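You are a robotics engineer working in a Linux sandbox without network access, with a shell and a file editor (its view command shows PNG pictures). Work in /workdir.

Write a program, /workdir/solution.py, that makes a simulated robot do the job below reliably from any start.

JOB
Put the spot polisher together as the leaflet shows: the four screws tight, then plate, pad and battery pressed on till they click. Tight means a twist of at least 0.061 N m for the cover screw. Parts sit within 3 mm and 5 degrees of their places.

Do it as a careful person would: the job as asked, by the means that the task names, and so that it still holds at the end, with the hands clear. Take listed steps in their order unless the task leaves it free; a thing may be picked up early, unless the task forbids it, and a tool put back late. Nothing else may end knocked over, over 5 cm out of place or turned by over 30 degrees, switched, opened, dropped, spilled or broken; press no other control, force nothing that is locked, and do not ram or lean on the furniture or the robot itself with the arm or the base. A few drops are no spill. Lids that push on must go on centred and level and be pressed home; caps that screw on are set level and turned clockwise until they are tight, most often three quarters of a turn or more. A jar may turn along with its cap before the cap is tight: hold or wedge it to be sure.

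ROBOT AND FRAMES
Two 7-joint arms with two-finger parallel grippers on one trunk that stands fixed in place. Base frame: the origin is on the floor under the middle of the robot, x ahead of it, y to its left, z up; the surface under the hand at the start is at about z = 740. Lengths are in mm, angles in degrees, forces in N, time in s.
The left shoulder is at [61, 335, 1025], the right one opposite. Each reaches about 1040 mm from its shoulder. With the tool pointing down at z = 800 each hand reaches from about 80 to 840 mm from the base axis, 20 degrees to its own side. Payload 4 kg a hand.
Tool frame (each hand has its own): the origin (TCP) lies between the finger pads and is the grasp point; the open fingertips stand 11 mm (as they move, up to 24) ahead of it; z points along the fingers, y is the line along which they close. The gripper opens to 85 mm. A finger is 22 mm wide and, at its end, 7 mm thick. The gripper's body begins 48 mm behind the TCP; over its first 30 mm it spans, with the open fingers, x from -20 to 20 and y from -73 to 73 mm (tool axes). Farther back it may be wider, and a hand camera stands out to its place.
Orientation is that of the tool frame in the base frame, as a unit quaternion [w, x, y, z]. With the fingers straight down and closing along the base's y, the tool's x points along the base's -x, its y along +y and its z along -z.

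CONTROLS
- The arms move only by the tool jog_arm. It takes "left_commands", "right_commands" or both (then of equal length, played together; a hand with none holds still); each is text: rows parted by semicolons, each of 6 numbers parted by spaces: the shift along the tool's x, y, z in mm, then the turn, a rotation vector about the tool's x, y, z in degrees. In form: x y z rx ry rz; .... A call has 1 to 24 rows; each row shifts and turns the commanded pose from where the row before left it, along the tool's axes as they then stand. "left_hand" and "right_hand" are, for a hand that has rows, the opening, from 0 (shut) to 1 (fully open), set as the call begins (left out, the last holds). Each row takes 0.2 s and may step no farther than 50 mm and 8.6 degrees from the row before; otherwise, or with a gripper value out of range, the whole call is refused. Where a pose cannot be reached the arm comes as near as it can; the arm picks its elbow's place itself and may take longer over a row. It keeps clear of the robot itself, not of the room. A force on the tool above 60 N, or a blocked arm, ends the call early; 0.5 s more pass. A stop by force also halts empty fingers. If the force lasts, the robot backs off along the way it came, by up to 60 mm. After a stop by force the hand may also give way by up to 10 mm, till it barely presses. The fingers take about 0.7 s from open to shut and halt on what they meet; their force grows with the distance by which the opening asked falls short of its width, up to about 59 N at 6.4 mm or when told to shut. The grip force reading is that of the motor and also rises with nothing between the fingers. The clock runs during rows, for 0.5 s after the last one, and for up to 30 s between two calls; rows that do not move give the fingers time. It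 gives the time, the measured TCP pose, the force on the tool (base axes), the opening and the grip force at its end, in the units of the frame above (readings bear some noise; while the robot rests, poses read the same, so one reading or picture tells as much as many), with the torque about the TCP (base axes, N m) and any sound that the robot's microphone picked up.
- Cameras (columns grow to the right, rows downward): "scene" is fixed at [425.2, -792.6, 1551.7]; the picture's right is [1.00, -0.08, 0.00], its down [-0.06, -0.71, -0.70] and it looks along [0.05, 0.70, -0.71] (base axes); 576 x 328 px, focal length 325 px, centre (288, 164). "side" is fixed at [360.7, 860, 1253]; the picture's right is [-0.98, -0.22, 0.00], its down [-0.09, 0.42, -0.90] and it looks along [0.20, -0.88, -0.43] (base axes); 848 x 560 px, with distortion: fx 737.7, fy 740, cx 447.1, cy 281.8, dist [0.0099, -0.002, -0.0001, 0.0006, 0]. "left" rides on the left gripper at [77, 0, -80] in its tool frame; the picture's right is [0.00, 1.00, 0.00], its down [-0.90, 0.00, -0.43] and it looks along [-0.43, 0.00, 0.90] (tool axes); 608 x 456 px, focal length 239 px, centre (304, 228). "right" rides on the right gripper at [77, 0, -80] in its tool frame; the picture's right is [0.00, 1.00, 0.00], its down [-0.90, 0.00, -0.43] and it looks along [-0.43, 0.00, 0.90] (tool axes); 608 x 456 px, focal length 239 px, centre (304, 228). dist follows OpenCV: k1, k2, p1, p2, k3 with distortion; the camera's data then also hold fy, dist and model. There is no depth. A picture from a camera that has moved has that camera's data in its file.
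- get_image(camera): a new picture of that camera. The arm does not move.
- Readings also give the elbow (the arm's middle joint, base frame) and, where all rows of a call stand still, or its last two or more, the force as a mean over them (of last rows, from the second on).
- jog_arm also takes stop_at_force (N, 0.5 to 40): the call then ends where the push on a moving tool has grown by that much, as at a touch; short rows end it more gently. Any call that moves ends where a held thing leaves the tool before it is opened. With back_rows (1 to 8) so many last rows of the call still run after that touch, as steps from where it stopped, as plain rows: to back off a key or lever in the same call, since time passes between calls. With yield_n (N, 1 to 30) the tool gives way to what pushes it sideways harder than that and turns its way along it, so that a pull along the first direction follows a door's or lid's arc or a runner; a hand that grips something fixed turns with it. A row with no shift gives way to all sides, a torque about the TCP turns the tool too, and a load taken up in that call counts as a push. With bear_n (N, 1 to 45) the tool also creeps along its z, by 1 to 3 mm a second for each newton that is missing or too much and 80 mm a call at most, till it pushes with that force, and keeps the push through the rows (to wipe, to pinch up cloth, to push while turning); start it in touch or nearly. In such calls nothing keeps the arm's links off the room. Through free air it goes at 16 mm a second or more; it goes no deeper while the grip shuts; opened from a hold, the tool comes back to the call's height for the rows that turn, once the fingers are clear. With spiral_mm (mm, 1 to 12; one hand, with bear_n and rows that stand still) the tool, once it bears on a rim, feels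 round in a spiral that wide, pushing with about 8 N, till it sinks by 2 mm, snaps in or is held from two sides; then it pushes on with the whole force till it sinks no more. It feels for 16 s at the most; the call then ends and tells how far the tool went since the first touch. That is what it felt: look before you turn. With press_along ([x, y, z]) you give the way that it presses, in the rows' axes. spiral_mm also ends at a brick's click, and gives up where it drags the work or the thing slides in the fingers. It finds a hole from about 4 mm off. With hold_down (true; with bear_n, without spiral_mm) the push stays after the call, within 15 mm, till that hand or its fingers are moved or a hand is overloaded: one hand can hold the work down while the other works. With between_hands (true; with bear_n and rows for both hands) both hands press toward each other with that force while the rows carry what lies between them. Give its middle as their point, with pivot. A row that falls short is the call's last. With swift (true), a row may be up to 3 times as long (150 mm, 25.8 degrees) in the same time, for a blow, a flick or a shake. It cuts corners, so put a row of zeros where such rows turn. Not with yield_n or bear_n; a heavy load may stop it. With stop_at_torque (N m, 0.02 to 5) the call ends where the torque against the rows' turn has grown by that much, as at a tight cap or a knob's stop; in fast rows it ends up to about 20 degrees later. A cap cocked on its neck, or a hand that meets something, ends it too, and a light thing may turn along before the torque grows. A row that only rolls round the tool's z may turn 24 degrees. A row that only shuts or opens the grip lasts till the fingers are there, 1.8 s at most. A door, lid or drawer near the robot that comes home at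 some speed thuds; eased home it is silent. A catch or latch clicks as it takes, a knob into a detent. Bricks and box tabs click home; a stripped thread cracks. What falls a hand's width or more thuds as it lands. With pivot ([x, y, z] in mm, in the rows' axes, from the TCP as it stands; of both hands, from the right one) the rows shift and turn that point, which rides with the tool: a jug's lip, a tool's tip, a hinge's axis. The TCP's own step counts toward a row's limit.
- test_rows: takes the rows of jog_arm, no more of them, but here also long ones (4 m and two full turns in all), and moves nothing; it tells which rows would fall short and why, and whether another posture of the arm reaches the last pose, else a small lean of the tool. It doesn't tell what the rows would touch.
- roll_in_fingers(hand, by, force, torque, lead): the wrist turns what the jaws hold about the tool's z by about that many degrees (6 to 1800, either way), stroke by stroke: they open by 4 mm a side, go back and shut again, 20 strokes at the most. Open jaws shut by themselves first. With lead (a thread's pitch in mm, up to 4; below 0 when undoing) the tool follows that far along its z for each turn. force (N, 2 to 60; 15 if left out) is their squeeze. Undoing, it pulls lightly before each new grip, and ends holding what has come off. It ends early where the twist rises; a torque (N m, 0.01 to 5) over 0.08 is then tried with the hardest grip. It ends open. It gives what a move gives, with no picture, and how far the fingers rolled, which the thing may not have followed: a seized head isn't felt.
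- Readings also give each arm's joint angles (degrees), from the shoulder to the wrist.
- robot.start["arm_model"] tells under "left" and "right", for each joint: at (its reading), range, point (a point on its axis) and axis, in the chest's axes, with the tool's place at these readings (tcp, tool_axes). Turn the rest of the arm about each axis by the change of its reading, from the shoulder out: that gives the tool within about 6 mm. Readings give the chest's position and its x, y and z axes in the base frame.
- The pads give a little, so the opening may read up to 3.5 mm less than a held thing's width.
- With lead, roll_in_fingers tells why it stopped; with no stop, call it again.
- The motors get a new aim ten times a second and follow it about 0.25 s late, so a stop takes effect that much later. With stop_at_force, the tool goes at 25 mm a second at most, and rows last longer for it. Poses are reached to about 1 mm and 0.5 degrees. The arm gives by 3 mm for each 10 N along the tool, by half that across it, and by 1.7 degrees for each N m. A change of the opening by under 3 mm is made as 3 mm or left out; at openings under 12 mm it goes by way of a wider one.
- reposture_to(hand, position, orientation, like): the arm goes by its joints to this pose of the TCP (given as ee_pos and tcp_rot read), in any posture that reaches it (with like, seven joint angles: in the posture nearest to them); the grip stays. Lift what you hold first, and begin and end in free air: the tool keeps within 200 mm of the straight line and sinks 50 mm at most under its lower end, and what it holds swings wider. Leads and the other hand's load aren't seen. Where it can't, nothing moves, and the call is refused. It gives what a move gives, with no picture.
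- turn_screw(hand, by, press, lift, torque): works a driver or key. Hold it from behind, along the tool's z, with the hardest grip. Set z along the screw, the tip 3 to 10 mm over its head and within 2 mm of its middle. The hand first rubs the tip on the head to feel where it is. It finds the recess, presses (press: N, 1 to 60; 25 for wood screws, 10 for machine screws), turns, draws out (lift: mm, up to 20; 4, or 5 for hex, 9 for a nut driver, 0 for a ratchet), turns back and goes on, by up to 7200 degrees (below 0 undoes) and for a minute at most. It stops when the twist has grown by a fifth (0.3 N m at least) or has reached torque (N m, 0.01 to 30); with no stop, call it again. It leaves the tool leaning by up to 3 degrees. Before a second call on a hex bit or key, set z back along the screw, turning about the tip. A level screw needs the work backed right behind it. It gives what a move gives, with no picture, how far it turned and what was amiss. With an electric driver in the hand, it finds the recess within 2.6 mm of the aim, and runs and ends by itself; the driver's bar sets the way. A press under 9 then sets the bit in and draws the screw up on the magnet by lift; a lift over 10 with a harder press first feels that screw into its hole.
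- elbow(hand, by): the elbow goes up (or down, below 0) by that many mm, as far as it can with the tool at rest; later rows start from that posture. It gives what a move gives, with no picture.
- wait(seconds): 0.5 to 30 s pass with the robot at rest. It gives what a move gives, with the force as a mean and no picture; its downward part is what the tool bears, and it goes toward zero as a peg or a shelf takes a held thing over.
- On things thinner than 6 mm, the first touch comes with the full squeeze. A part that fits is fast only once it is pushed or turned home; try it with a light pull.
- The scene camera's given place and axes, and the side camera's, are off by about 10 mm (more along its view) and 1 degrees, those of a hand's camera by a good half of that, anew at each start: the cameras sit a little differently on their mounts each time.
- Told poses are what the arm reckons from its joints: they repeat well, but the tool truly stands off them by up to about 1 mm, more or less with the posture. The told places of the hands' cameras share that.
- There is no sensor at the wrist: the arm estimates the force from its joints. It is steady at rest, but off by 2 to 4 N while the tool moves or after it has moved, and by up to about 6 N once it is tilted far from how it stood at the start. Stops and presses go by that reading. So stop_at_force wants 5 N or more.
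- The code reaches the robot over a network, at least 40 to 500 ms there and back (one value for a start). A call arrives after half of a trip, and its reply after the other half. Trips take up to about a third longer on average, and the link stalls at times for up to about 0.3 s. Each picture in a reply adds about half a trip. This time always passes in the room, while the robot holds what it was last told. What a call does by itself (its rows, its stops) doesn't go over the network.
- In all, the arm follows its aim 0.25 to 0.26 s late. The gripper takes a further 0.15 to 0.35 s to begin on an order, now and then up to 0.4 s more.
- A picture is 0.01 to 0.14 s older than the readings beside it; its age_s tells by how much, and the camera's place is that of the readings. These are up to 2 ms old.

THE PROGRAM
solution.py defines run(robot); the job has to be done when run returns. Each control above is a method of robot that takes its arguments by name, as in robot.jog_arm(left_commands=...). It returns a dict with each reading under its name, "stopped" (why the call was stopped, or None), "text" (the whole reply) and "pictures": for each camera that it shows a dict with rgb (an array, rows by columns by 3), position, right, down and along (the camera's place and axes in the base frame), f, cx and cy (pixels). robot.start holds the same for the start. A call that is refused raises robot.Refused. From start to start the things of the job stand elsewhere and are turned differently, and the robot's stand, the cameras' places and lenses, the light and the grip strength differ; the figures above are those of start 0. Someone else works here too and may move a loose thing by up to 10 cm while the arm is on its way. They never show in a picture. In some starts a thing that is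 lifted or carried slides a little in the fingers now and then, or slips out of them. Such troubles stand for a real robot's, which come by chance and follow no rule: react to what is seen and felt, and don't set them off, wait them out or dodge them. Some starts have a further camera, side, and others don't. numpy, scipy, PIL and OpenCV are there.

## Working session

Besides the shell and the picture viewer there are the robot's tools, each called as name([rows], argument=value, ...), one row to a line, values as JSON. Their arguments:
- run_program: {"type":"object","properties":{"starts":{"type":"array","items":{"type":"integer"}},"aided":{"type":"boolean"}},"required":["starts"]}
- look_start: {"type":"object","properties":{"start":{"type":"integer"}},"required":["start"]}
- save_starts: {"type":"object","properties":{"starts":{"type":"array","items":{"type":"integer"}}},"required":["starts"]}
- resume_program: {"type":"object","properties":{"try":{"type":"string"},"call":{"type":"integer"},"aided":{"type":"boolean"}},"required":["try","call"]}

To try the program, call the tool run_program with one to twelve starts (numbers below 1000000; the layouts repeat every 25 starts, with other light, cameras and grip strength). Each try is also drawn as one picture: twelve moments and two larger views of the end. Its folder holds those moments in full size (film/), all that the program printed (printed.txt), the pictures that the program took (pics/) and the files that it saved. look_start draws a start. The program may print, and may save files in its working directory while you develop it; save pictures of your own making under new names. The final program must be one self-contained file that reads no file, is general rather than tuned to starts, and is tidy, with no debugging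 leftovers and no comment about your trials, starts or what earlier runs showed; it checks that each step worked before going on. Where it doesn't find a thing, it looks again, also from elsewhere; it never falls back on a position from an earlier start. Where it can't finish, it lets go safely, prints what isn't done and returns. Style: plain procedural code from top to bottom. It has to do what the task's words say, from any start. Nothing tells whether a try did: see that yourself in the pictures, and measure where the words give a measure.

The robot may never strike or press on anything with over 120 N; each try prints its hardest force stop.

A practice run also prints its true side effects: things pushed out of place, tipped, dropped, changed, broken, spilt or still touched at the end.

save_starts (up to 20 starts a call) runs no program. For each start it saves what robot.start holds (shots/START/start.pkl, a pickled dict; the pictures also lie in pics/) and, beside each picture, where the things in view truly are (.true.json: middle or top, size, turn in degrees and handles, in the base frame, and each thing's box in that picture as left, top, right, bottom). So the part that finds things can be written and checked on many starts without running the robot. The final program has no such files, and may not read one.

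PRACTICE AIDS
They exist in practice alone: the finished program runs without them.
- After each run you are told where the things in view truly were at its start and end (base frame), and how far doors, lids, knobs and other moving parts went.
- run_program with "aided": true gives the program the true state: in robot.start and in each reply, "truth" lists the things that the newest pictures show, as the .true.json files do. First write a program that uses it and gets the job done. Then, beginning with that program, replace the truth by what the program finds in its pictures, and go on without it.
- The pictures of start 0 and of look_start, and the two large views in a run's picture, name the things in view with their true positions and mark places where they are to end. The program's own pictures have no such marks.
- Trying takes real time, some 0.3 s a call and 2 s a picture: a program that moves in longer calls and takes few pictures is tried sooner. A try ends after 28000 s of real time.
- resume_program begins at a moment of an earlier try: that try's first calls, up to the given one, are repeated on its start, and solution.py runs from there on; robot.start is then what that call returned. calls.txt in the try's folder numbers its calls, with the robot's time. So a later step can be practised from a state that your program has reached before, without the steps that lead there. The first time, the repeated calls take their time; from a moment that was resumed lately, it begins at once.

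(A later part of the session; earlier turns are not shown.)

```bash
cd /workdir && ls && wc -l src/*
```

```text
dev
pics
runs
shots
solution.py
src
start0
tmp
   90 src/10_head.py
  254 src/15_shapes.py
  119 src/20_arm.py
  360 src/30_sight.py
  101 src/40_survey.py
  229 src/45_ways.py
  237 src/50_plan.py
  423 src/60_work.py
 1813 total
```

```bash
cd /workdir && cat src/60_work.py
```

```text
# ---------------------------------------------------------------- taking and placing

TOUCH = 9.0
ADVANCE = 0.8 / 3


def withdraw(hand, width=None):
    """Opens the fingers if asked, and backs the hand out along them."""
    if width is not None:
        S["held"] = None
        stay(hand, width)
    move(hand, [S["aim"][hand] @ shift(z=-BACK_OFF)], 12, rests=2)
    resync(hand, where(hand))


def touch_table(hand, thing, T):
    """Rests fingertips that are close above the table on it, which fixes how deep they take a thing that lies there.

    Gives their pose in the thing's frame."""
    height = carry(T, lift(corners(11, 11), tip_reach(8)))[:, 2].min() - S["table"]
    sunk = S["table"] - carry(thing["pose"], thing["shape"]["skin"])[:, 2].min()
    if height + sunk < 1.2 and abs(sunk) < 1.2:
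        move(hand, [shift(z=-height - 2.5) @ T], 1.5, rests=2)
        T = shift(z=-height - sunk) @ T
    return inv(thing["pose"]) @ T


def close_on(grasp):
    """Shuts the fingers on a part, and tells whether they then stand as they should. A soft one is given time to settle."""
    hand = grasp["hand"]
    if "soft" in shape_of(grasp["name"]):
        stay(hand, grasp["width"])
        stay(hand, rows=3)
        if squeeze(hand) < 2:
            stay(hand, grasp["width"] - 3.5)
        return any(not stay(hand, rows=3)["stopped"] and 1 < squeeze(hand) < 7 for _ in range(4))
    stay(hand, 0)
    return opening(hand) > 3 if "rough" in grasp else -3.5 < opening(hand) - grasp["width"] < 2


def take(grasp):
    name, hand = grasp["name"], grasp["hand"]
    thing = S["things"][name]
    travel(hand, thing["pose"] @ grasp["hold"] @ shift(z=-BACK_OFF), grasp["opening"])
    view, others = look(hand), all_but(name)
    adjust([(view, thing)], [(thing, [0.8, 0.8, 0.2, 0.2, 0.2, 1.5])], others, (3, 2, 1.5))
    backdrop(view, others)
    evidence = max(merit([view], thing["shape"], thing["pose"]), clarity([view], thing, others))
    if evidence < POOR and len(seen_edges(view, thing, others)) > 30:
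        raise Trouble("the %s is no longer where it was" % name)
    T = thing["pose"] @ grasp["hold"]
    move(hand, [T @ shift(z=-20), T], 10, rests=2, stop_at_force=TOUCH)
    short = carry(inv(T), S["aim"][hand][:3, 3])
    if norm(short) > 2:
        withdraw(hand)
        raise Trouble("the fingers met something on their way to the %s" % name)
    T = T @ shift(short[0], 0, short[2])
    hold = touch_table(hand, thing, T) if name in SCREWS else inv(thing["pose"]) @ T
    if not close_on(grasp):
        withdraw(hand, grasp["opening"])
        raise Trouble("the fingers did not close on the %s as they should" % name)
    S["held"] = dict(hand=hand, name=name, hold=hold, width=opening(hand))
    arrive(hand, move(hand, [shift(z=25) @ S["aim"][hand]], 8, rests=1))
    resync(hand, where(hand))


def hover(goal):
    """Brings the held part over its goal, just clear of what is there. Gives the height."""
    hand, name, hold = (S["held"][key] for key in ("hand", "name", "hold"))
    points = np.vstack([gripper(round(opening(hand)))["skin"], carry(inv(hold), shape_of(name)["skin"])])
    rise = max(12.0, rise_needed(goal @ hold, points, roof(all_but(name), 8)) - 3)
    travel(hand, shift(z=rise) @ goal @ hold)
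    return rise


def check_hold():
    """Finds from a picture how the hand stands to the polisher, and how the part sits in the fingers."""
    hand, name, hold = (S["held"][key] for key in ("hand", "name", "hold"))
    view, shape, others, fits = look(hand), shape_of(name), all_but(name), []
    if "soft" in shape:
        return
    starts = [(abs(twist) / 200, inv(hold) @ turn(z=twist)) for twist in (range(-12, 13, 4) if shape["turns"] == 4 else [0])]
    if name not in SCREWS:
        starts += [(0.2, shift(x, 0, z) @ inv(hold)) for x in (-2.5, 0, 2.5) for z in (0, 3)]
    for doubt, pose in starts:
        thing = dict(shape=shape, pose=view["tool"] @ pose, grip=view["tool"] @ shift(z=tip_reach(opening(hand)) - 5))
        adjust([(view, thing)], [(thing, [0.6, 0.2, 0.4, 0.3, 1, 2])], others, (3, 2, 1.5, 1.5))
        fits.append((clarity([view], thing, others) - doubt, thing["pose"]))
    S["held"]["hold"] = inv(max(fits, key=lambda fit: fit[0])[1]) @ view["tool"]


def lower(goal, rise, further):
    """Lowers the held part to its goal till it touches. Gives how far above the goal it stays."""
    hand, T = S["held"]["hand"], goal @ S["held"]["hold"]
    move(hand, [shift(z=rise - 5) @ T, shift(z=-further) @ T], 10, rests=2, stop_at_force=TOUCH)
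    return where(hand)[2, 3] - T[2, 3]


def approach(hand, T, width):
    """Brings the empty fingers just above a pose. Gives the force that the arm reads there, in free air."""
    travel(hand, shift(z=20) @ T, width)
    look(hand)
    return np.array(move(hand, [shift(z=4) @ T], rests=3)[hand + "_mean force"])


def bear_down(hand, T, zero, depth, hardest=52):
    """Pushes straight down from T, harder and harder, till something clicks. Gives the aims on the way."""
    trail = [T, shift(z=-2) @ T]
    while not S["clicked"] and len(trail) < 30:
        reply = jog(hand, trail[-1:] * 3)
        force, astray = reply[hand + "_mean force"] - zero, (where(hand) - T)[:3, 3]
        if reply["stopped"]:
            return [S["aim"][hand]]
        if force[2] > hardest or astray[2] < -depth:
            return trail
        trail.append(shift(*0.12 * force[:2] - 0.6 * astray[:2], -3 if force[2] < hardest - 10 else -1.5) @ trail[-1])
    return trail[:-1]


def peck(goal, rise):
    """Tries a part on the spots round its seat, without dragging it. Gives whether it went in."""
    hand, name, T = S["held"]["hand"], S["held"]["name"], goal @ S["held"]["hold"]
    entered = T[2, 3] - goal[2, 3] + seats(name)[0][2, 3] + shape_of(name)["entry"]
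    for spot in (0, 0), (1.8, 0), (-1.8, 0), (0, 1.6), (0, -1.6), (3.2, 0), (-3.2, 0):
        aim = shift(*carry(turn(z=heading(T[:3, 0])), (*spot, 0))) @ T
        move(hand, [shift(z=rise - 4) @ aim])
        move(hand, [aim], 1.5, rests=2, stop_at_force=TOUCH)
        if where(hand)[2, 3] < entered:
            return True
        arrive(hand, move(hand, [shift(z=rise) @ aim], 10, rests=2))
        look(hand)
    return False


def ease(goal, rise, may_feel):
    """Lowers a part onto its seat, feeling round for it if it catches. Gives whether it got there."""
    hand, shape, T = S["held"]["hand"], shape_of(S["held"]["name"]), goal @ S["held"]["hold"]
    zero = np.array(S["reading"][hand + "_force"])
    high = lower(goal, rise, 0 if "drops" in shape else 2)
    if high > 1.3 and may_feel and "soft" not in shape:
        stay(hand, rows=3, bear_n=8, spiral_mm=3, press_along=(-T[2, :3]).tolist())
        high = where(hand)[2, 3] - T[2, 3] - 0.5
    if high > 1.3 and not S["clicked"] and "soft" not in shape:
        arrive(hand, move(hand, [shift(z=rise) @ T], 10, rests=2))
        resync(hand, where(hand))
        return False
    if "tippy" in shape:
        bear_down(hand, T, zero, shape["click"] + 2)
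        move(hand, [shift(z=where(hand)[2, 3] - T[2, 3] + 1) @ T], 8, rests=1)
    return True


def insert(grasp):
    """Puts the held part on its seat."""
    name, hand, goal = grasp["name"], grasp["hand"], grasp["goal"]
    shape = shape_of(name)
    for may_feel in [False] if "entry" in shape else ["click" not in shape, True]:
        rise = hover(goal)
        check_hold()
        T = goal @ S["held"]["hold"]
        if not np.isfinite(strain(hand, T)) or apart(T, goal @ grasp["hold"])[1] > 15:
            break
        if peck(goal, rise) if "entry" in shape else ease(goal, rise, may_feel):
            sunk = goal[2, 3] - seats(name)[0][2, 3] + S["clicked"] * shape.get("click", 0)
            S["things"][name].update(pose=shift(z=-sunk) @ goal, placed=True)
            return
    raise Trouble("the %s does not go onto its seat" % name)


def set_down(goal, width):
    hand, name = S["held"]["hand"], S["held"]["name"]
    lower(goal, hover(goal), 1)
    S["things"][name]["pose"] = goal
    withdraw(hand, width)


def unload():
    """Puts down, at a clear spot, a part that could not be seated."""
    if S["held"]:
        hand, name, hold, width = (S["held"][key] for key in ("hand", "name", "hold", "width"))
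        span = max(width, shape_of(name)["grips"][0]["width"] * ("soft" in shape_of(name)))
        choices = stagings(name, hold, [(spot, np.zeros(12)) for spot in free_spots(name)])
        choices = [(cost + rise, shift(z=rise) @ P) for cost, P in choices for rise in (0, 2, 6)]
        end = cheapest(hand, dict(span=span, width=width), hold, choices, room_for(name))
        if not np.isfinite(end["cost"]):
            raise Lost("there is nowhere to put the %s down" % name)
        set_down(end["goal"], end["release"])


def shove(hand, start, end):
    travel(hand, shift(z=25) @ start, 0)
    look(hand)
    move(hand, [start], 10, rests=2, stop_at_force=TOUCH)
    if where(hand)[2, 3] < start[2, 3] + 4:
        move(hand, [end], 10, stop_at_force=1.5 * TOUCH)
    move(hand, [shift(z=30) @ S["aim"][hand]], 10, rests=2)
    resync(hand, where(hand))


# ---------------------------------------------------------------- the steps of the job

def seated(name):
    """Whether a part was seen on its seat. If so, its pose is set to that."""
    thing, shape = S["things"][name], shape_of(name)
    for P in seats(name):
        P = min((P @ turn(z=360 * k / shape["turns"]) for k in range(shape["turns"])), key=lambda Q: apart(Q, thing["pose"])[1])
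        across = norm((middle(thing) - carry(P, shape["middle"]))[:2])
        above = carry(thing["pose"], shape["skin"])[:, 2].max() - P[2, 3] - shape["size"][2]
        sinks = shape.get("click", 0) + shape.get("thread", 0)
        aligned = tilt(thing) < 6 and (shape["turns"] > 1 or apart(P, thing["pose"])[1] < 3.5)
        if across < 2.2 and -2 - sinks < above < 1.8 and aligned:
            thing.update(pose=P, placed=True)
            return True
    return False


def set_aside(name, shunned):
    """Moves a loose thing from beside a hemmed-in part to a clear spot. Gives whether there was one to move."""
    for other in neighbours(name, 90):
        if other not in (note[0] for note in shunned):
            shunned.append((other, None))
            locate(other)
            grasp = plan(other, [], due=False)
            if grasp:
                take(grasp)
                set_down(grasp["goal"], grasp["release"])
                return True
    return False


def mount(name, shunned):
    """Looks at a part and, unless it is seated, does the next thing that brings it there."""
    views = locate(name)
    if seated(name):
        return True
    notice_newcomers(name, views)
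    grasp = plan(name, shunned)
    if not grasp and set_aside(name, shunned):
        return False
    drift = next((step for hand, step in shunned[::-1] if hand is None), np.zeros(3))
    push = plan_shove(name, drift) if not grasp and len(shunned) % 4 < 3 else None
    if push:
        shunned.append((None, unit((push[2] - push[1])[:3, 3])))
        shove(*push)
        return False
    grasp = grasp or plan(name, shunned, bold=True)
    if not grasp:
        shunned.append((None, drift))
        raise Trouble("there is no way to get at the %s" % name)
    shunned.append((grasp["hand"], S["things"][name]["pose"] @ grasp["hold"]))
    S["clicked"] = False
    take(grasp)
    if grasp["final"]:
        insert(grasp)
        withdraw(grasp["hand"], grasp["release"])
    else:
        shunned.clear()
        set_down(grasp["goal"], grasp["release"])
    return False


def stroke(name, height, aside):
    """A hand and its poses for a third of a turn clockwise about a screw, at a height above the cover's underside."""
    place = np.r_[S["things"][name]["pose"][:2, 3], S["things"]["cover"]["pose"][2, 3] + height]
    inward, choices = heading(S["things"]["body"]["pose"][:3, 3] - place), []
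    for hand, (facing, side) in itertools.product(HANDS, ((0, -aside), (180, aside))):
        arc = [tool_pose(place, inward + facing + angle) @ shift(x=side) for angle in range(60, -61, -20)]
        choices.append((max(strain(hand, T) for T in arc) - 0.3 * (hand in S["busy"]), hand, arc))
    return min(choices, key=lambda choice: choice[0])[1:]


def twirl(name, strokes):
    """Turns a screw by the sides of its head, the fingertips skimming the cover. Gives the grip of each stroke that held."""
    hand, arc = stroke(name, 5.5 + tip_reach(8), 6)
    travel(hand, shift(z=25) @ arc[3], 14)
    look(hand)
    move(hand, [shift(z=15) @ arc[3], shift(z=-3) @ arc[3]], 10, rests=1, stop_at_force=TOUCH)
    felt = where(hand)[2, 3] - arc[3][2, 3]
    if felt > 2.5:
        withdraw(hand)
        raise Trouble("the fingers met something on their way to %s" % name)
    arc = [shift(z=felt + 0.2) @ T for T in arc]
    jog(hand, arc[3::-1], swift=True)
    grips = []
    while len(grips) < strokes and not jog(hand, [S["aim"][hand], *arc[1:]], 0, swift=True)["stopped"] and opening(hand) > 6:
        grips.append(squeeze(hand))
        if jog(hand, [S["aim"][hand], *arc[-2::-1]], 13, swift=True)["stopped"]:
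            break
        if apart(where(hand), S["aim"][hand])[0] > 1.2:
            resync(hand, where(hand))
            move(hand, arc[:1])
    withdraw(hand, 13)
    return grips


def wring(name):
    """Twists a screw with the shut fingertips bearing on its head, which needs no strong grip."""
    hand, arc = stroke(name, 11 + tip_reach(0), 0)
    load = bear_down(hand, arc[0], approach(hand, arc[0], 0), 3, 44)[-1] @ inv(arc[0])
    for _ in range(3):
        arrive(hand, move(hand, [load @ arc[0], load @ arc[-1], shift(z=4) @ arc[-1], shift(z=4) @ arc[0]], 8))
    withdraw(hand)


def thread_left(name):
    """How far a screw's head still stands above the cover."""
    thing, others = S["things"][name], all_but(name)
    views = look_around(carry(thing["pose"], [(0, 0, 24)]), name)
    for view in views:
        backdrop(view, others)
    home = thing["pose"].copy()
    home[2, 3] = S["things"]["body"]["pose"][2, 3] + thing["shape"]["seat"][2, 3] - thing["shape"]["thread"]
    poses = np.array([shift(z=rise) @ home for rise in np.arange(-0.5, 8, 0.5)])
    thing["pose"] = poses[np.argmax(glance(views, thing["shape"], poses, 0.5))]
    adjust([(view, thing) for view in views], [(thing, [0.3, 0.3, 1, 0, 0, 0])], others, (2, 1.5, 1.5))
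    return thing["pose"][2, 3] - home[2, 3]


def run_down(name, rounds):
    """Turns a screw in till its head is seen to lie on the cover. One that the fingers miss is put in anew."""
    if rounds and not rounds[-1] and not mount(name, []):
        return False
    height = thread_left(name) if rounds and rounds[-1] else shape_of(name)["thread"]
    if height > 0.5:
        rounds.append(twirl(name, round(height / ADVANCE) + 1))
    return height <= 0.5


def tighten(name, rounds):
    """Twists a screw that is down till the fingers have slid round its head for two turns.

    They slide at about 0.003 N m for each newton of their grip, or of their push on the head."""
    rounds.append(twirl(name, 6 - sum(map(len, rounds))))
    grips = sum(rounds, [])
    if len(grips) < 6 and len(rounds) < 4:
        return False
    if len(grips) < 6 or min(grips[3:]) < 44:
        wring(name)
    return True


def press(name, shunned):
    """Presses a seated part down with the fingertips, harder and harder, till it clicks."""
    if S["clicked"]:
        return mount(name, shunned) and S["clicked"]
    if shunned and not mount(name, shunned):
        return False
    thing = S["things"][name]
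    width, top = thing["shape"]["press"]
    place = carry(thing["pose"], (0, 0, top + tip_reach(width)))
    choices = [(hand, tool_pose(place, yaw)) for hand in HANDS for yaw in range(-90, 91, 30)]
    hand, T = min(choices, key=lambda choice: strain(*choice))
    trail = bear_down(hand, T, approach(hand, T, width), thing["shape"]["click"] + 6)
    move(hand, [*trail[::-2], shift(z=25) @ T], rests=2)
    resync(hand, where(hand))
    shunned.append((hand, T))
    return False


def persist(step, name, tries):
    """Repeats a step till it has checked out."""
    notes = []
    for _ in range(tries):
        try:
            unload()
            if step(name, notes):
                return
        except Trouble as trouble:
            print("%s; trying again" % trouble)
    raise Lost("the work on the %s does not check out" % name)


def look_over(_, views):
    S["things"].clear()
    views += survey(950 - 3 * len(views) % 40, 5 * len(views) % 50)
    calibrate(S["first views"] + views)
    take_stock(S["first views"] + views, EASIEST_FIRST, WORK_AREA, FAIR)
    return True


def begin(robot):
    S.clear()
    S.update(robot=robot, reading=dict(robot.start), rng=np.random.default_rng(0), table=740.0, things={}, missed=[],
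             held=None, clicked=False, busy=set(HANDS), offset={hand: np.zeros(3) for hand in HANDS},
             shoulder={hand: np.array([61.0, 335.0 * SIDE[hand], 1025.0]) for hand in HANDS})
    pictures = robot.start["pictures"]
    S["aim"] = {hand: where(hand) for hand in HANDS}
    S["lens"] = {hand: dict(pose=inv(where(hand) @ MOUNT) @ told_pose(pictures[hand])) for hand in HANDS}
    S["first views"] = [develop(hand, pictures[hand], where(hand), opening(hand)) for hand in HANDS]


def finish():
    """Leaves nothing in the fingers and both hands clear of the work."""
    for _ in range(3):
        try:
            unload()
            for hand in HANDS:
                travel(hand, PARKING[hand], 85)
            return
        except (Trouble, Lost) as trouble:
            print(trouble)


STEPS = [(look_over, "table", 3), *((mount, name, 14) for name in ("red bearing", "spindle", "cover", *SCREWS)),
         *((step, name, 10) for step in (run_down, tighten) for name in SCREWS),
         *((mount, name, 14) for name in ("blue bearing", "spacer", "counterweight", "shroud")),
         *((step, name, tries) for name in ("plate", "pad", "battery") for step, tries in ((mount, 14), (press, 8)))]


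def run(robot):
    begin(robot)
    for number, step in enumerate(STEPS):
        try:
            persist(*step)
        except Lost as reason:
            undone = ["%s %s" % (left.__name__.replace("_", " "), name) for left, name, _ in STEPS[number:]]
            print("Stopped: %s. Not done: %s." % (reason, ", ".join(undone)))
            break
    else:
        print("The spot polisher is assembled.")
    finish()
```

```bash
cd /workdir && cat src/50_plan.py src/10_head.py
```

```text
# ---------------------------------------------------------------- choosing a grasp

BACK_OFF = 35.0
STEEPEST = 61.0
SPINS = {spin: turn(z=spin) for spin in range(-360, 360, 15)}


def seats(name):
    """The free places where a part comes to rest on the polisher, before it is pressed home or screwed in."""
    shape = shape_of(name)
    twins = [middle(thing)[:2] for thing in all_but(name) if thing["shape"] is shape]
    poses = [S["things"]["body"]["pose"] @ shift(*place, shape.get("click", 0)) @ shape["seat"]
             for place in shape.get("places", [(0, 0)])]
    return [P for P in poses if all(norm(twin - P[:2, 3]) > 3 for twin in twins)]


def holds(shape):
    """The ways to hold a shape, apart from the side they come from: each with its tool pose in the shape's frame."""
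    if "holds" not in shape:
        shape["holds"] = []
        for line in shape["grips"]:
            width = shape.get("soft", line["width"])
            points, tip = gripper(round(line["width"] + 3))["skin"] + (0, 0, 1), tip_reach(width)
            points = points[points[:, 2] > -60]
            for height, pitch, side, depth in itertools.product(line["heights"], range(-180, 180, 10), (0, -5, 5, -8.5, 8.5),
                                                                (1, 2, 3, 4.5, 6.5, 9, 14)):
                T = shift(0, line["offset"], height) @ DOWN @ turn(y=pitch) @ shift(side, 0, depth - tip)
                stretch = carry(inv(T), np.linspace(line["low"], line["high"], 60)[:, None] * UP)
                touch = np.mean((np.abs(stretch[:, 0]) < 10.2) & (stretch[:, 2] < tip - 1.2) & (stretch[:, 2] > tip - 36))
                touch *= line["high"] - line["low"]
                if touch > 2.2 and gap(dict(shape=shape, pose=inv(SPINS[line["spins"][0]] @ T)), points, 1).min() > 0.7:
                    lever = norm(carry(inv(T), shape["middle"])[[0, 2]] - (0, tip - 8))
                    cost = 9 / min(touch, 14) + abs(side) / 15 + min(abs(pitch), 90) / 60 + lever / 60 + (line["width"] < 6)
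                    cost += max(0, 3 - depth) * (line["width"] < 9)
                    shape["holds"].append(dict(pose=T, cost=cost, spins=line["spins"], span=line["width"], width=width))
    return shape["holds"]


def clamps(thing, widest):
    """Rough holds across a thing from any side; they serve only to bring it into the open."""
    skin, found = carry(thing["pose"], thing["shape"]["skin"]), []
    for yaw, lean, side in itertools.product(range(0, 360, 15), (0, 20, 40), (0, -4, 4, -7, 7)):
        T = tool_pose(middle(thing), yaw, lean) @ shift(x=side)
        local = carry(inv(T), skin)
        local = local[np.abs(local[:, 0]) < 11]
        span = np.ptp(local[:, 1])
        if thing["shape"].get("soft", 0) < 0.85 * span and span < min(widest, 74):
            ends = [local[np.abs(local[:, 1] - end) < 0.4].mean(axis=0) for end in (local[:, 1].min(), local[:, 1].max())]
            G = T @ shift(0, local[:, 1].min() + span / 2, 3 + span / 8 - tip_reach(span))
            G[2, 3] += max(0, S["table"] + 1.2 - carry(G, gripper(round(span))["skin"])[:, 2].min())
            if all(z < tip_reach(span) - 0.5 for _, _, z in carry(inv(G) @ T, ends)):
                askew = angle_between(ends[1] - ends[0], np.eye(3)[1])
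                found.append(dict(pose=inv(thing["pose"]) @ G, cost=6 + askew / 30 + abs(side) / 7 + lean / 20 + span / 25,
                                  spins=[0], span=span, width=thing["shape"].get("soft", span), rough=True))
    return found


def room_for(name, margin=0.0):
    return all_but(name), roof(all_but(name), 8), margin


def crowding(poses, width, room):
    """The cost of having the gripper at these poses: it grows near things, and is infinite where they collide."""
    others, ceiling, margin = room
    points = np.vstack([carry(T, gripper(round(width))["skin"]) for T in poses])
    low = points[:, 2].min() - S["table"]
    points, nearest = points[points[:, 2] < ceiling[cells(points)] + 6], 6.0
    for thing in others:
        if len(points) and low > 0.4 and nearest >= 0.6:
            nearest = min(nearest, gap(thing, points, 7).min() - margin)
    return np.inf if low <= 0.4 or nearest < 0.6 else 0.3 / min(low, 3) + 1.5 / nearest - 0.35


def retreat(T):
    """The way by which the open hand comes to a grasp and leaves it."""
    back = T @ shift(z=-BACK_OFF)
    return [T, T @ shift(z=-BACK_OFF / 4), T @ shift(z=-BACK_OFF / 2), back, shift(z=25) @ back, shift(z=60) @ back]


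def clearing(T, hold, room, plays):
    """The cost of a grasp at T, coming, lifting and going, and how far to open the fingers for it."""
    widths = [min(85, max(13, hold["span"] + play)) for play in plays]
    if not np.isfinite(crowding([T], widths[-1], room)):
        return np.inf, None
    more, width = min((crowding(retreat(T), w, room) + 4 / (w - hold["span"]), w) for w in widths)
    return more + crowding([shift(z=z) @ T for z in (0, 8, 20, 45)], hold["width"], room), width


def effort(hand, T):
    lean = angle_between(T[:3, 2], -UP)
    if lean > STEEPEST or not np.isfinite(strain(hand, shift(z=50) @ T)):
        return np.inf
    return strain(hand, T) + (lean / 60) ** 2


def seatings(name, grip_pose):
    """The poses in which a part may be let go on the polisher: on its seat, or so little above that it slides there."""
    turns, drops = min(shape_of(name)["turns"], 12), shape_of(name).get("drops", [0])
    if grip_pose[2, 2] > -np.cos(np.radians(STEEPEST)):
        return []
    return [(0.3 * (drop - drops[0]), P @ shift(z=drop) @ SPINS[360 * k // turns])
            for P in seats(name) for drop in drops for k in range(turns)]


def elbow_room(name, height):
    """For each cell: how far it is from the nearest other thing that reaches above the height."""
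    return 2 * cv2.distanceTransform(np.uint8(relief(all_but(name)) < height), cv2.DIST_L2, 5)


def laid(shape, poses, spot):
    """The poses, moved so that the shape rests on the table at the spot."""
    poses[:, :2, 3] = spot - poses[:, :2, :3] @ shape["middle"]
    return rest(shape, poses, np.full((500, 700), S["table"] + 0.5))


def free_spots(name):
    """Clear spots on the table that both hands reach, the roomiest first."""
    clear, found = elbow_room(name, S["table"] + 2), []
    for y in -140, 0, 140:
        spots = np.array(list(itertools.product(range(440, 531, 10), range(y - 60, y + 61, 10))), float)
        found.append(spots[np.argmax(np.minimum(clear[cells(spots)], 100) - 0.1 * norm(spots - (470, y)))])
    found.sort(key=lambda spot: -clear[cells(spot)])
    return found[:1] + [spot for spot in found[1:] if clear[cells(spot)] > shape_of(name)["size"].max() / 2 + 30]


def outlook(name, spot, ends):
    """For each way in which a part's axis may point at the spot: the cost of taking it from there to its seat."""
    shape = shape_of(name)
    poses = laid(shape, np.array([SPINS[yaw] @ turn(y=shape["lies"][0]) for yaw in range(0, 360, 30)]), spot)
    poses = poses[:12 if shape["lies"][0] else 1]
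    return np.resize([min(15, best_grasp(name, spun(shape, P), holds(shape), seatings, ends)["cost"]) for P in poses], 12)


def stagings(name, grip_pose, spots):
    """Poses in which a held part may be set down, costed by how ill it then lies for the next grasp."""
    shape, found = shape_of(name), []
    amiss = {lean: abs(angle_between((tool_pose((0, 0, 0), 0, lean) @ inv(grip_pose))[:3, 2], UP) - shape["lies"][0])
             for lean in range(-60, 61, 10)}
    for (spot, costs), lean in itertools.product(spots, sorted(amiss, key=amiss.get)[:4]):
        poses = laid(shape, np.array([tool_pose((0, 0, 0), yaw, lean) @ inv(grip_pose) for yaw in range(0, 360, 30)]), spot)
        found += [(amiss[lean] / 10 + costs[round(heading(P[:3, 2]) / 30) % 12] + norm(P[:2, 2]) + P[0, 2], P) for P in poses]
    return found


def cheapest(hand, hold, grip_pose, choices, room):
    """Of some (cost, pose) choices for leaving a part, the best once reach and room are counted in."""
    best = dict(cost=np.inf)
    for cost, P in sorted(((cost + effort(hand, P @ grip_pose), P) for cost, P in choices), key=lambda choice: choice[0]):
        if cost + 0.6 < best["cost"]:
            more, width = clearing(P @ grip_pose, hold, room, (12, 6))
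            if cost + more < best["cost"]:
                best = dict(cost=cost + more, goal=P, release=width)
    return best


def spun(shape, pose):
    """The pose, with a round shape turned about its own axis so that its x rises as steeply as it can."""
    return pose @ turn(z=heading(pose[2])) if shape["turns"] > 4 and abs(pose[2, 2]) < 0.99 else pose


def best_grasp(name, pose, choices, goals, ends, shunned=(), margin=0.8):
    """The cheapest way to take a part by one of the holds and leave it in one of the poses that goals gives.

    ends keeps what was found out about leaving it."""
    room, picks, best = room_for(name), [], dict(cost=np.inf)
    for hold in choices:
        poses = pose @ np.array([SPINS[spin] for spin in hold["spins"]]) @ hold["pose"]
        usable = (poses[:, 2, 2] < -np.cos(np.radians(STEEPEST))) & (np.abs(poses[:, 2, 1]) < 0.66)
        usable &= poses[:, 2, 3] + poses[:, 2, 2] * tip_reach(hold["width"]) - 9.5 * np.abs(poses[:, 2, 0]) > S["table"]
        picks += [(hold["cost"] + 4 * T[2, 1] ** 2, hold, spin, T) for spin, T, ok in zip(hold["spins"], poses, usable) if ok]
    for first, hold, spin, T in sorted(picks, key=lambda pick: pick[0]):
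        cleared, grip_pose = None, SPINS[spin] @ hold["pose"]
        for hand in HANDS if first + 1.2 < best["cost"] else ():
            key = hand, id(hold), spin * (shape_of(name)["turns"] < 5)
            cost = first + effort(hand, T) + sum(2 for h, other in shunned if h == hand and apart(other, T)[1] < 25)
            if cost + 0.5 + ends.get(key, dict(cost=0.7))["cost"] >= best["cost"]:
                continue
            more, width = cleared = cleared or clearing(T, hold, (*room[:2], margin), (20, 12, 6))
            if key not in ends and cost + more + 0.7 < best["cost"]:
                ends[key] = cheapest(hand, hold, grip_pose, goals(name, grip_pose), room)
            if key in ends and cost + more + ends[key]["cost"] < best["cost"]:
                cost += more + ends[key]["cost"]
                best = hold | ends[key] | dict(name=name, hand=hand, hold=grip_pose, opening=width, cost=cost)
    return best


def plan(name, shunned, bold=False, due=True):
    """The best way to take a part to its seat, if it is due there, or else to a clear spot; None if there is none.

    A bold plan lets the fingers graze what is beside the part, and may take a long part by its ends."""
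    thing, ends, margin = S["things"][name], {}, -1.0 if bold else 0.8
    shape = thing["shape"]
    thing["pose"] = spun(shape, thing["pose"])
    grasp = dict(best_grasp(name, thing["pose"], holds(shape) if due else [], seatings, ends, shunned, margin), final=True)
    if name in SCREWS and tilt(thing) > 6 and middle(thing)[2] > S["table"] + 30:
        grasp["cost"] += 20  # a screw that was taken from a perch sits askew in the fingers
    if grasp["cost"] > 10:
        spots = [(spot, outlook(name, spot, ends) + 0.3 * k) for k, spot in enumerate(free_spots(name))]
        choices = holds(shape) + clamps(thing, np.inf if bold else 1.6 * np.median(shape["size"]))
        staged = best_grasp(name, thing["pose"], choices, functools.partial(stagings, spots=spots), {}, shunned, margin)
        if staged["cost"] - 2 < grasp["cost"]:
            grasp = dict(staged, final=False)
    return grasp if np.isfinite(grasp["cost"]) else None


def plan_shove(name, drift):
    """A hand, and the poses between which its shut fingers push or drag a hemmed-in part toward more room; or None.

    drift is the way in which it was last shoved."""
    thing, room, choices = S["things"][name], room_for(name, 0.3), []
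    skin = carry(thing["pose"], thing["shape"]["skin"])
    floor, peak = skin[:, 2].min(), skin[skin[:, 2] > skin[:, 2].max() - 0.7].mean(axis=0)
    clear, headroom, alone = elbow_room(name, floor + 2.5), elbow_room(name, floor + 60), ([thing], roof([thing], 8))
    for bearing in range(0, 360, 15):
        step, across = SPINS[bearing][:3, :2].T
        spare = np.minimum([clear[cells(skin + length * step)].min() for length in range(0, 160, 12)], 30)
        free = np.cumprod(spare >= spare[0] - 2)
        gain = (spare[3] + (spare * free).mean()) / 5 + min(headroom[cells(peak + 90 * step)], 90) / 25 + step @ drift
        behind = middle(thing) + (((skin - middle(thing)) @ step).min() - 16) * step
        touches = [((*behind[:2], floor + 1.2 + abs(lean) / 6 + abs(roll) / 8), lean, roll, False)
                   for lean, roll in ((0, 0), (6, 0), (-6, 0), (15, 0), (30, 0), (0, 20), (0, -20))]
        touches += [(peak - 3.5 * UP, lean, 0, True) for lean in (0, -6)]
        for yaw, (place, lean, roll, on_top) in itertools.product((0, 90, 180, 270), touches if free[3] else []):
            T = tool_pose(place, bearing + yaw, lean) @ turn(x=roll) @ shift(z=-tip_reach(0))
            cost, hand = min((effort(hand, T) + effort(hand, shift(*45 * step) @ T), hand) for hand in HANDS)
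            cost += 5 * on_top + step[0] / 2 - gain
            sides = np.arange(-12, 13, 1.5) * ((0.7 if yaw % 180 else 0.45) if on_top else 1) if np.isfinite(cost) else []
            choices += [(cost + abs(side) / 6, hand, shift(*side * across) @ T, step, on_top) for side in sides]
    for _, hand, T, step, on_top in sorted(choices, key=lambda choice: choice[0]):
        poses = [shift(*length * step + rise * UP) @ T for length in (0, 15, 30, 45) for rise in (0, 30)]
        if all(np.isfinite(crowding(part, 0, room)) for part in (poses[:1], poses)):
            meets = np.isinf(crowding(poses[::2], 0, (*alone, -1.5)))
            if meets and (on_top or np.isfinite(crowding(poses[:2], 0, (*alone, 0)))):
                return hand, poses[0], poses[-2]
    return None
"""Assembles the spot polisher. Lengths are in mm, angles in degrees, poses are 4 x 4 matrices."""
import contextlib
import functools
import itertools

import cv2
import numpy as np
from scipy.spatial.transform import Rotation

HANDS = ("left", "right")
SIDE = {"left": 1, "right": -1}
UP = np.array([0.0, 0.0, 1.0])
DOWN = np.diag([-1.0, 1.0, -1.0, 1.0])
WRIST = 309.5  # from the wrist joint to the TCP
S = {}


class Trouble(Exception):
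    """A step did not work out, but may be tried again."""


class Lost(Exception):
    """The job cannot go on."""


# ---------------------------------------------------------------- poses

def shift(x=0.0, y=0.0, z=0.0):
    T = np.eye(4)
    T[:3, 3] = x, y, z
    return T


def turn(x=0.0, y=0.0, z=0.0):
    T = np.eye(4)
    T[:3, :3] = cv2.Rodrigues(np.radians([x, y, z], dtype=float))[0]
    return T


def nudge(step):
    return shift(*step[:3]) @ turn(*step[3:])


def inv(T):
    out = np.eye(4)
    out[:3, :3] = T[:3, :3].T
    out[:3, 3] = -T[:3, :3].T @ T[:3, 3]
    return out


def carry(T, points):
    return np.asarray(points, float) @ T[:3, :3].T + T[:3, 3]


def rotvec(T):
    return Rotation.from_matrix(T[:3, :3]).as_rotvec(degrees=True)


def norm(v):
    return np.sqrt(np.sum(np.square(v), axis=-1))


def unit(v):
    return v / (norm(v)[..., None] + 1e-9)


def wrap(angle, period=360.0):
    return (angle + period / 2) % period - period / 2


def heading(v):
    return np.degrees(np.arctan2(v[1], v[0]))


def angle_between(a, b):
    return np.degrees(np.arccos(np.clip(unit(a) @ unit(b), -1, 1)))


def swing(a, b):
    """The shortest turn that takes direction a to direction b."""
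    return turn(*(unit(np.cross(a, b)) * angle_between(a, b)))


def apart(A, B):
    return norm(A[:3, 3] - B[:3, 3]), norm(rotvec(inv(A) @ B))


def tool_pose(place, yaw, lean=0.0):
    """Fingers down, camera on the side that yaw names, fingers leaning toward that side by lean."""
    return shift(*place) @ turn(z=yaw) @ turn(y=-lean) @ turn(z=180) @ DOWN
```

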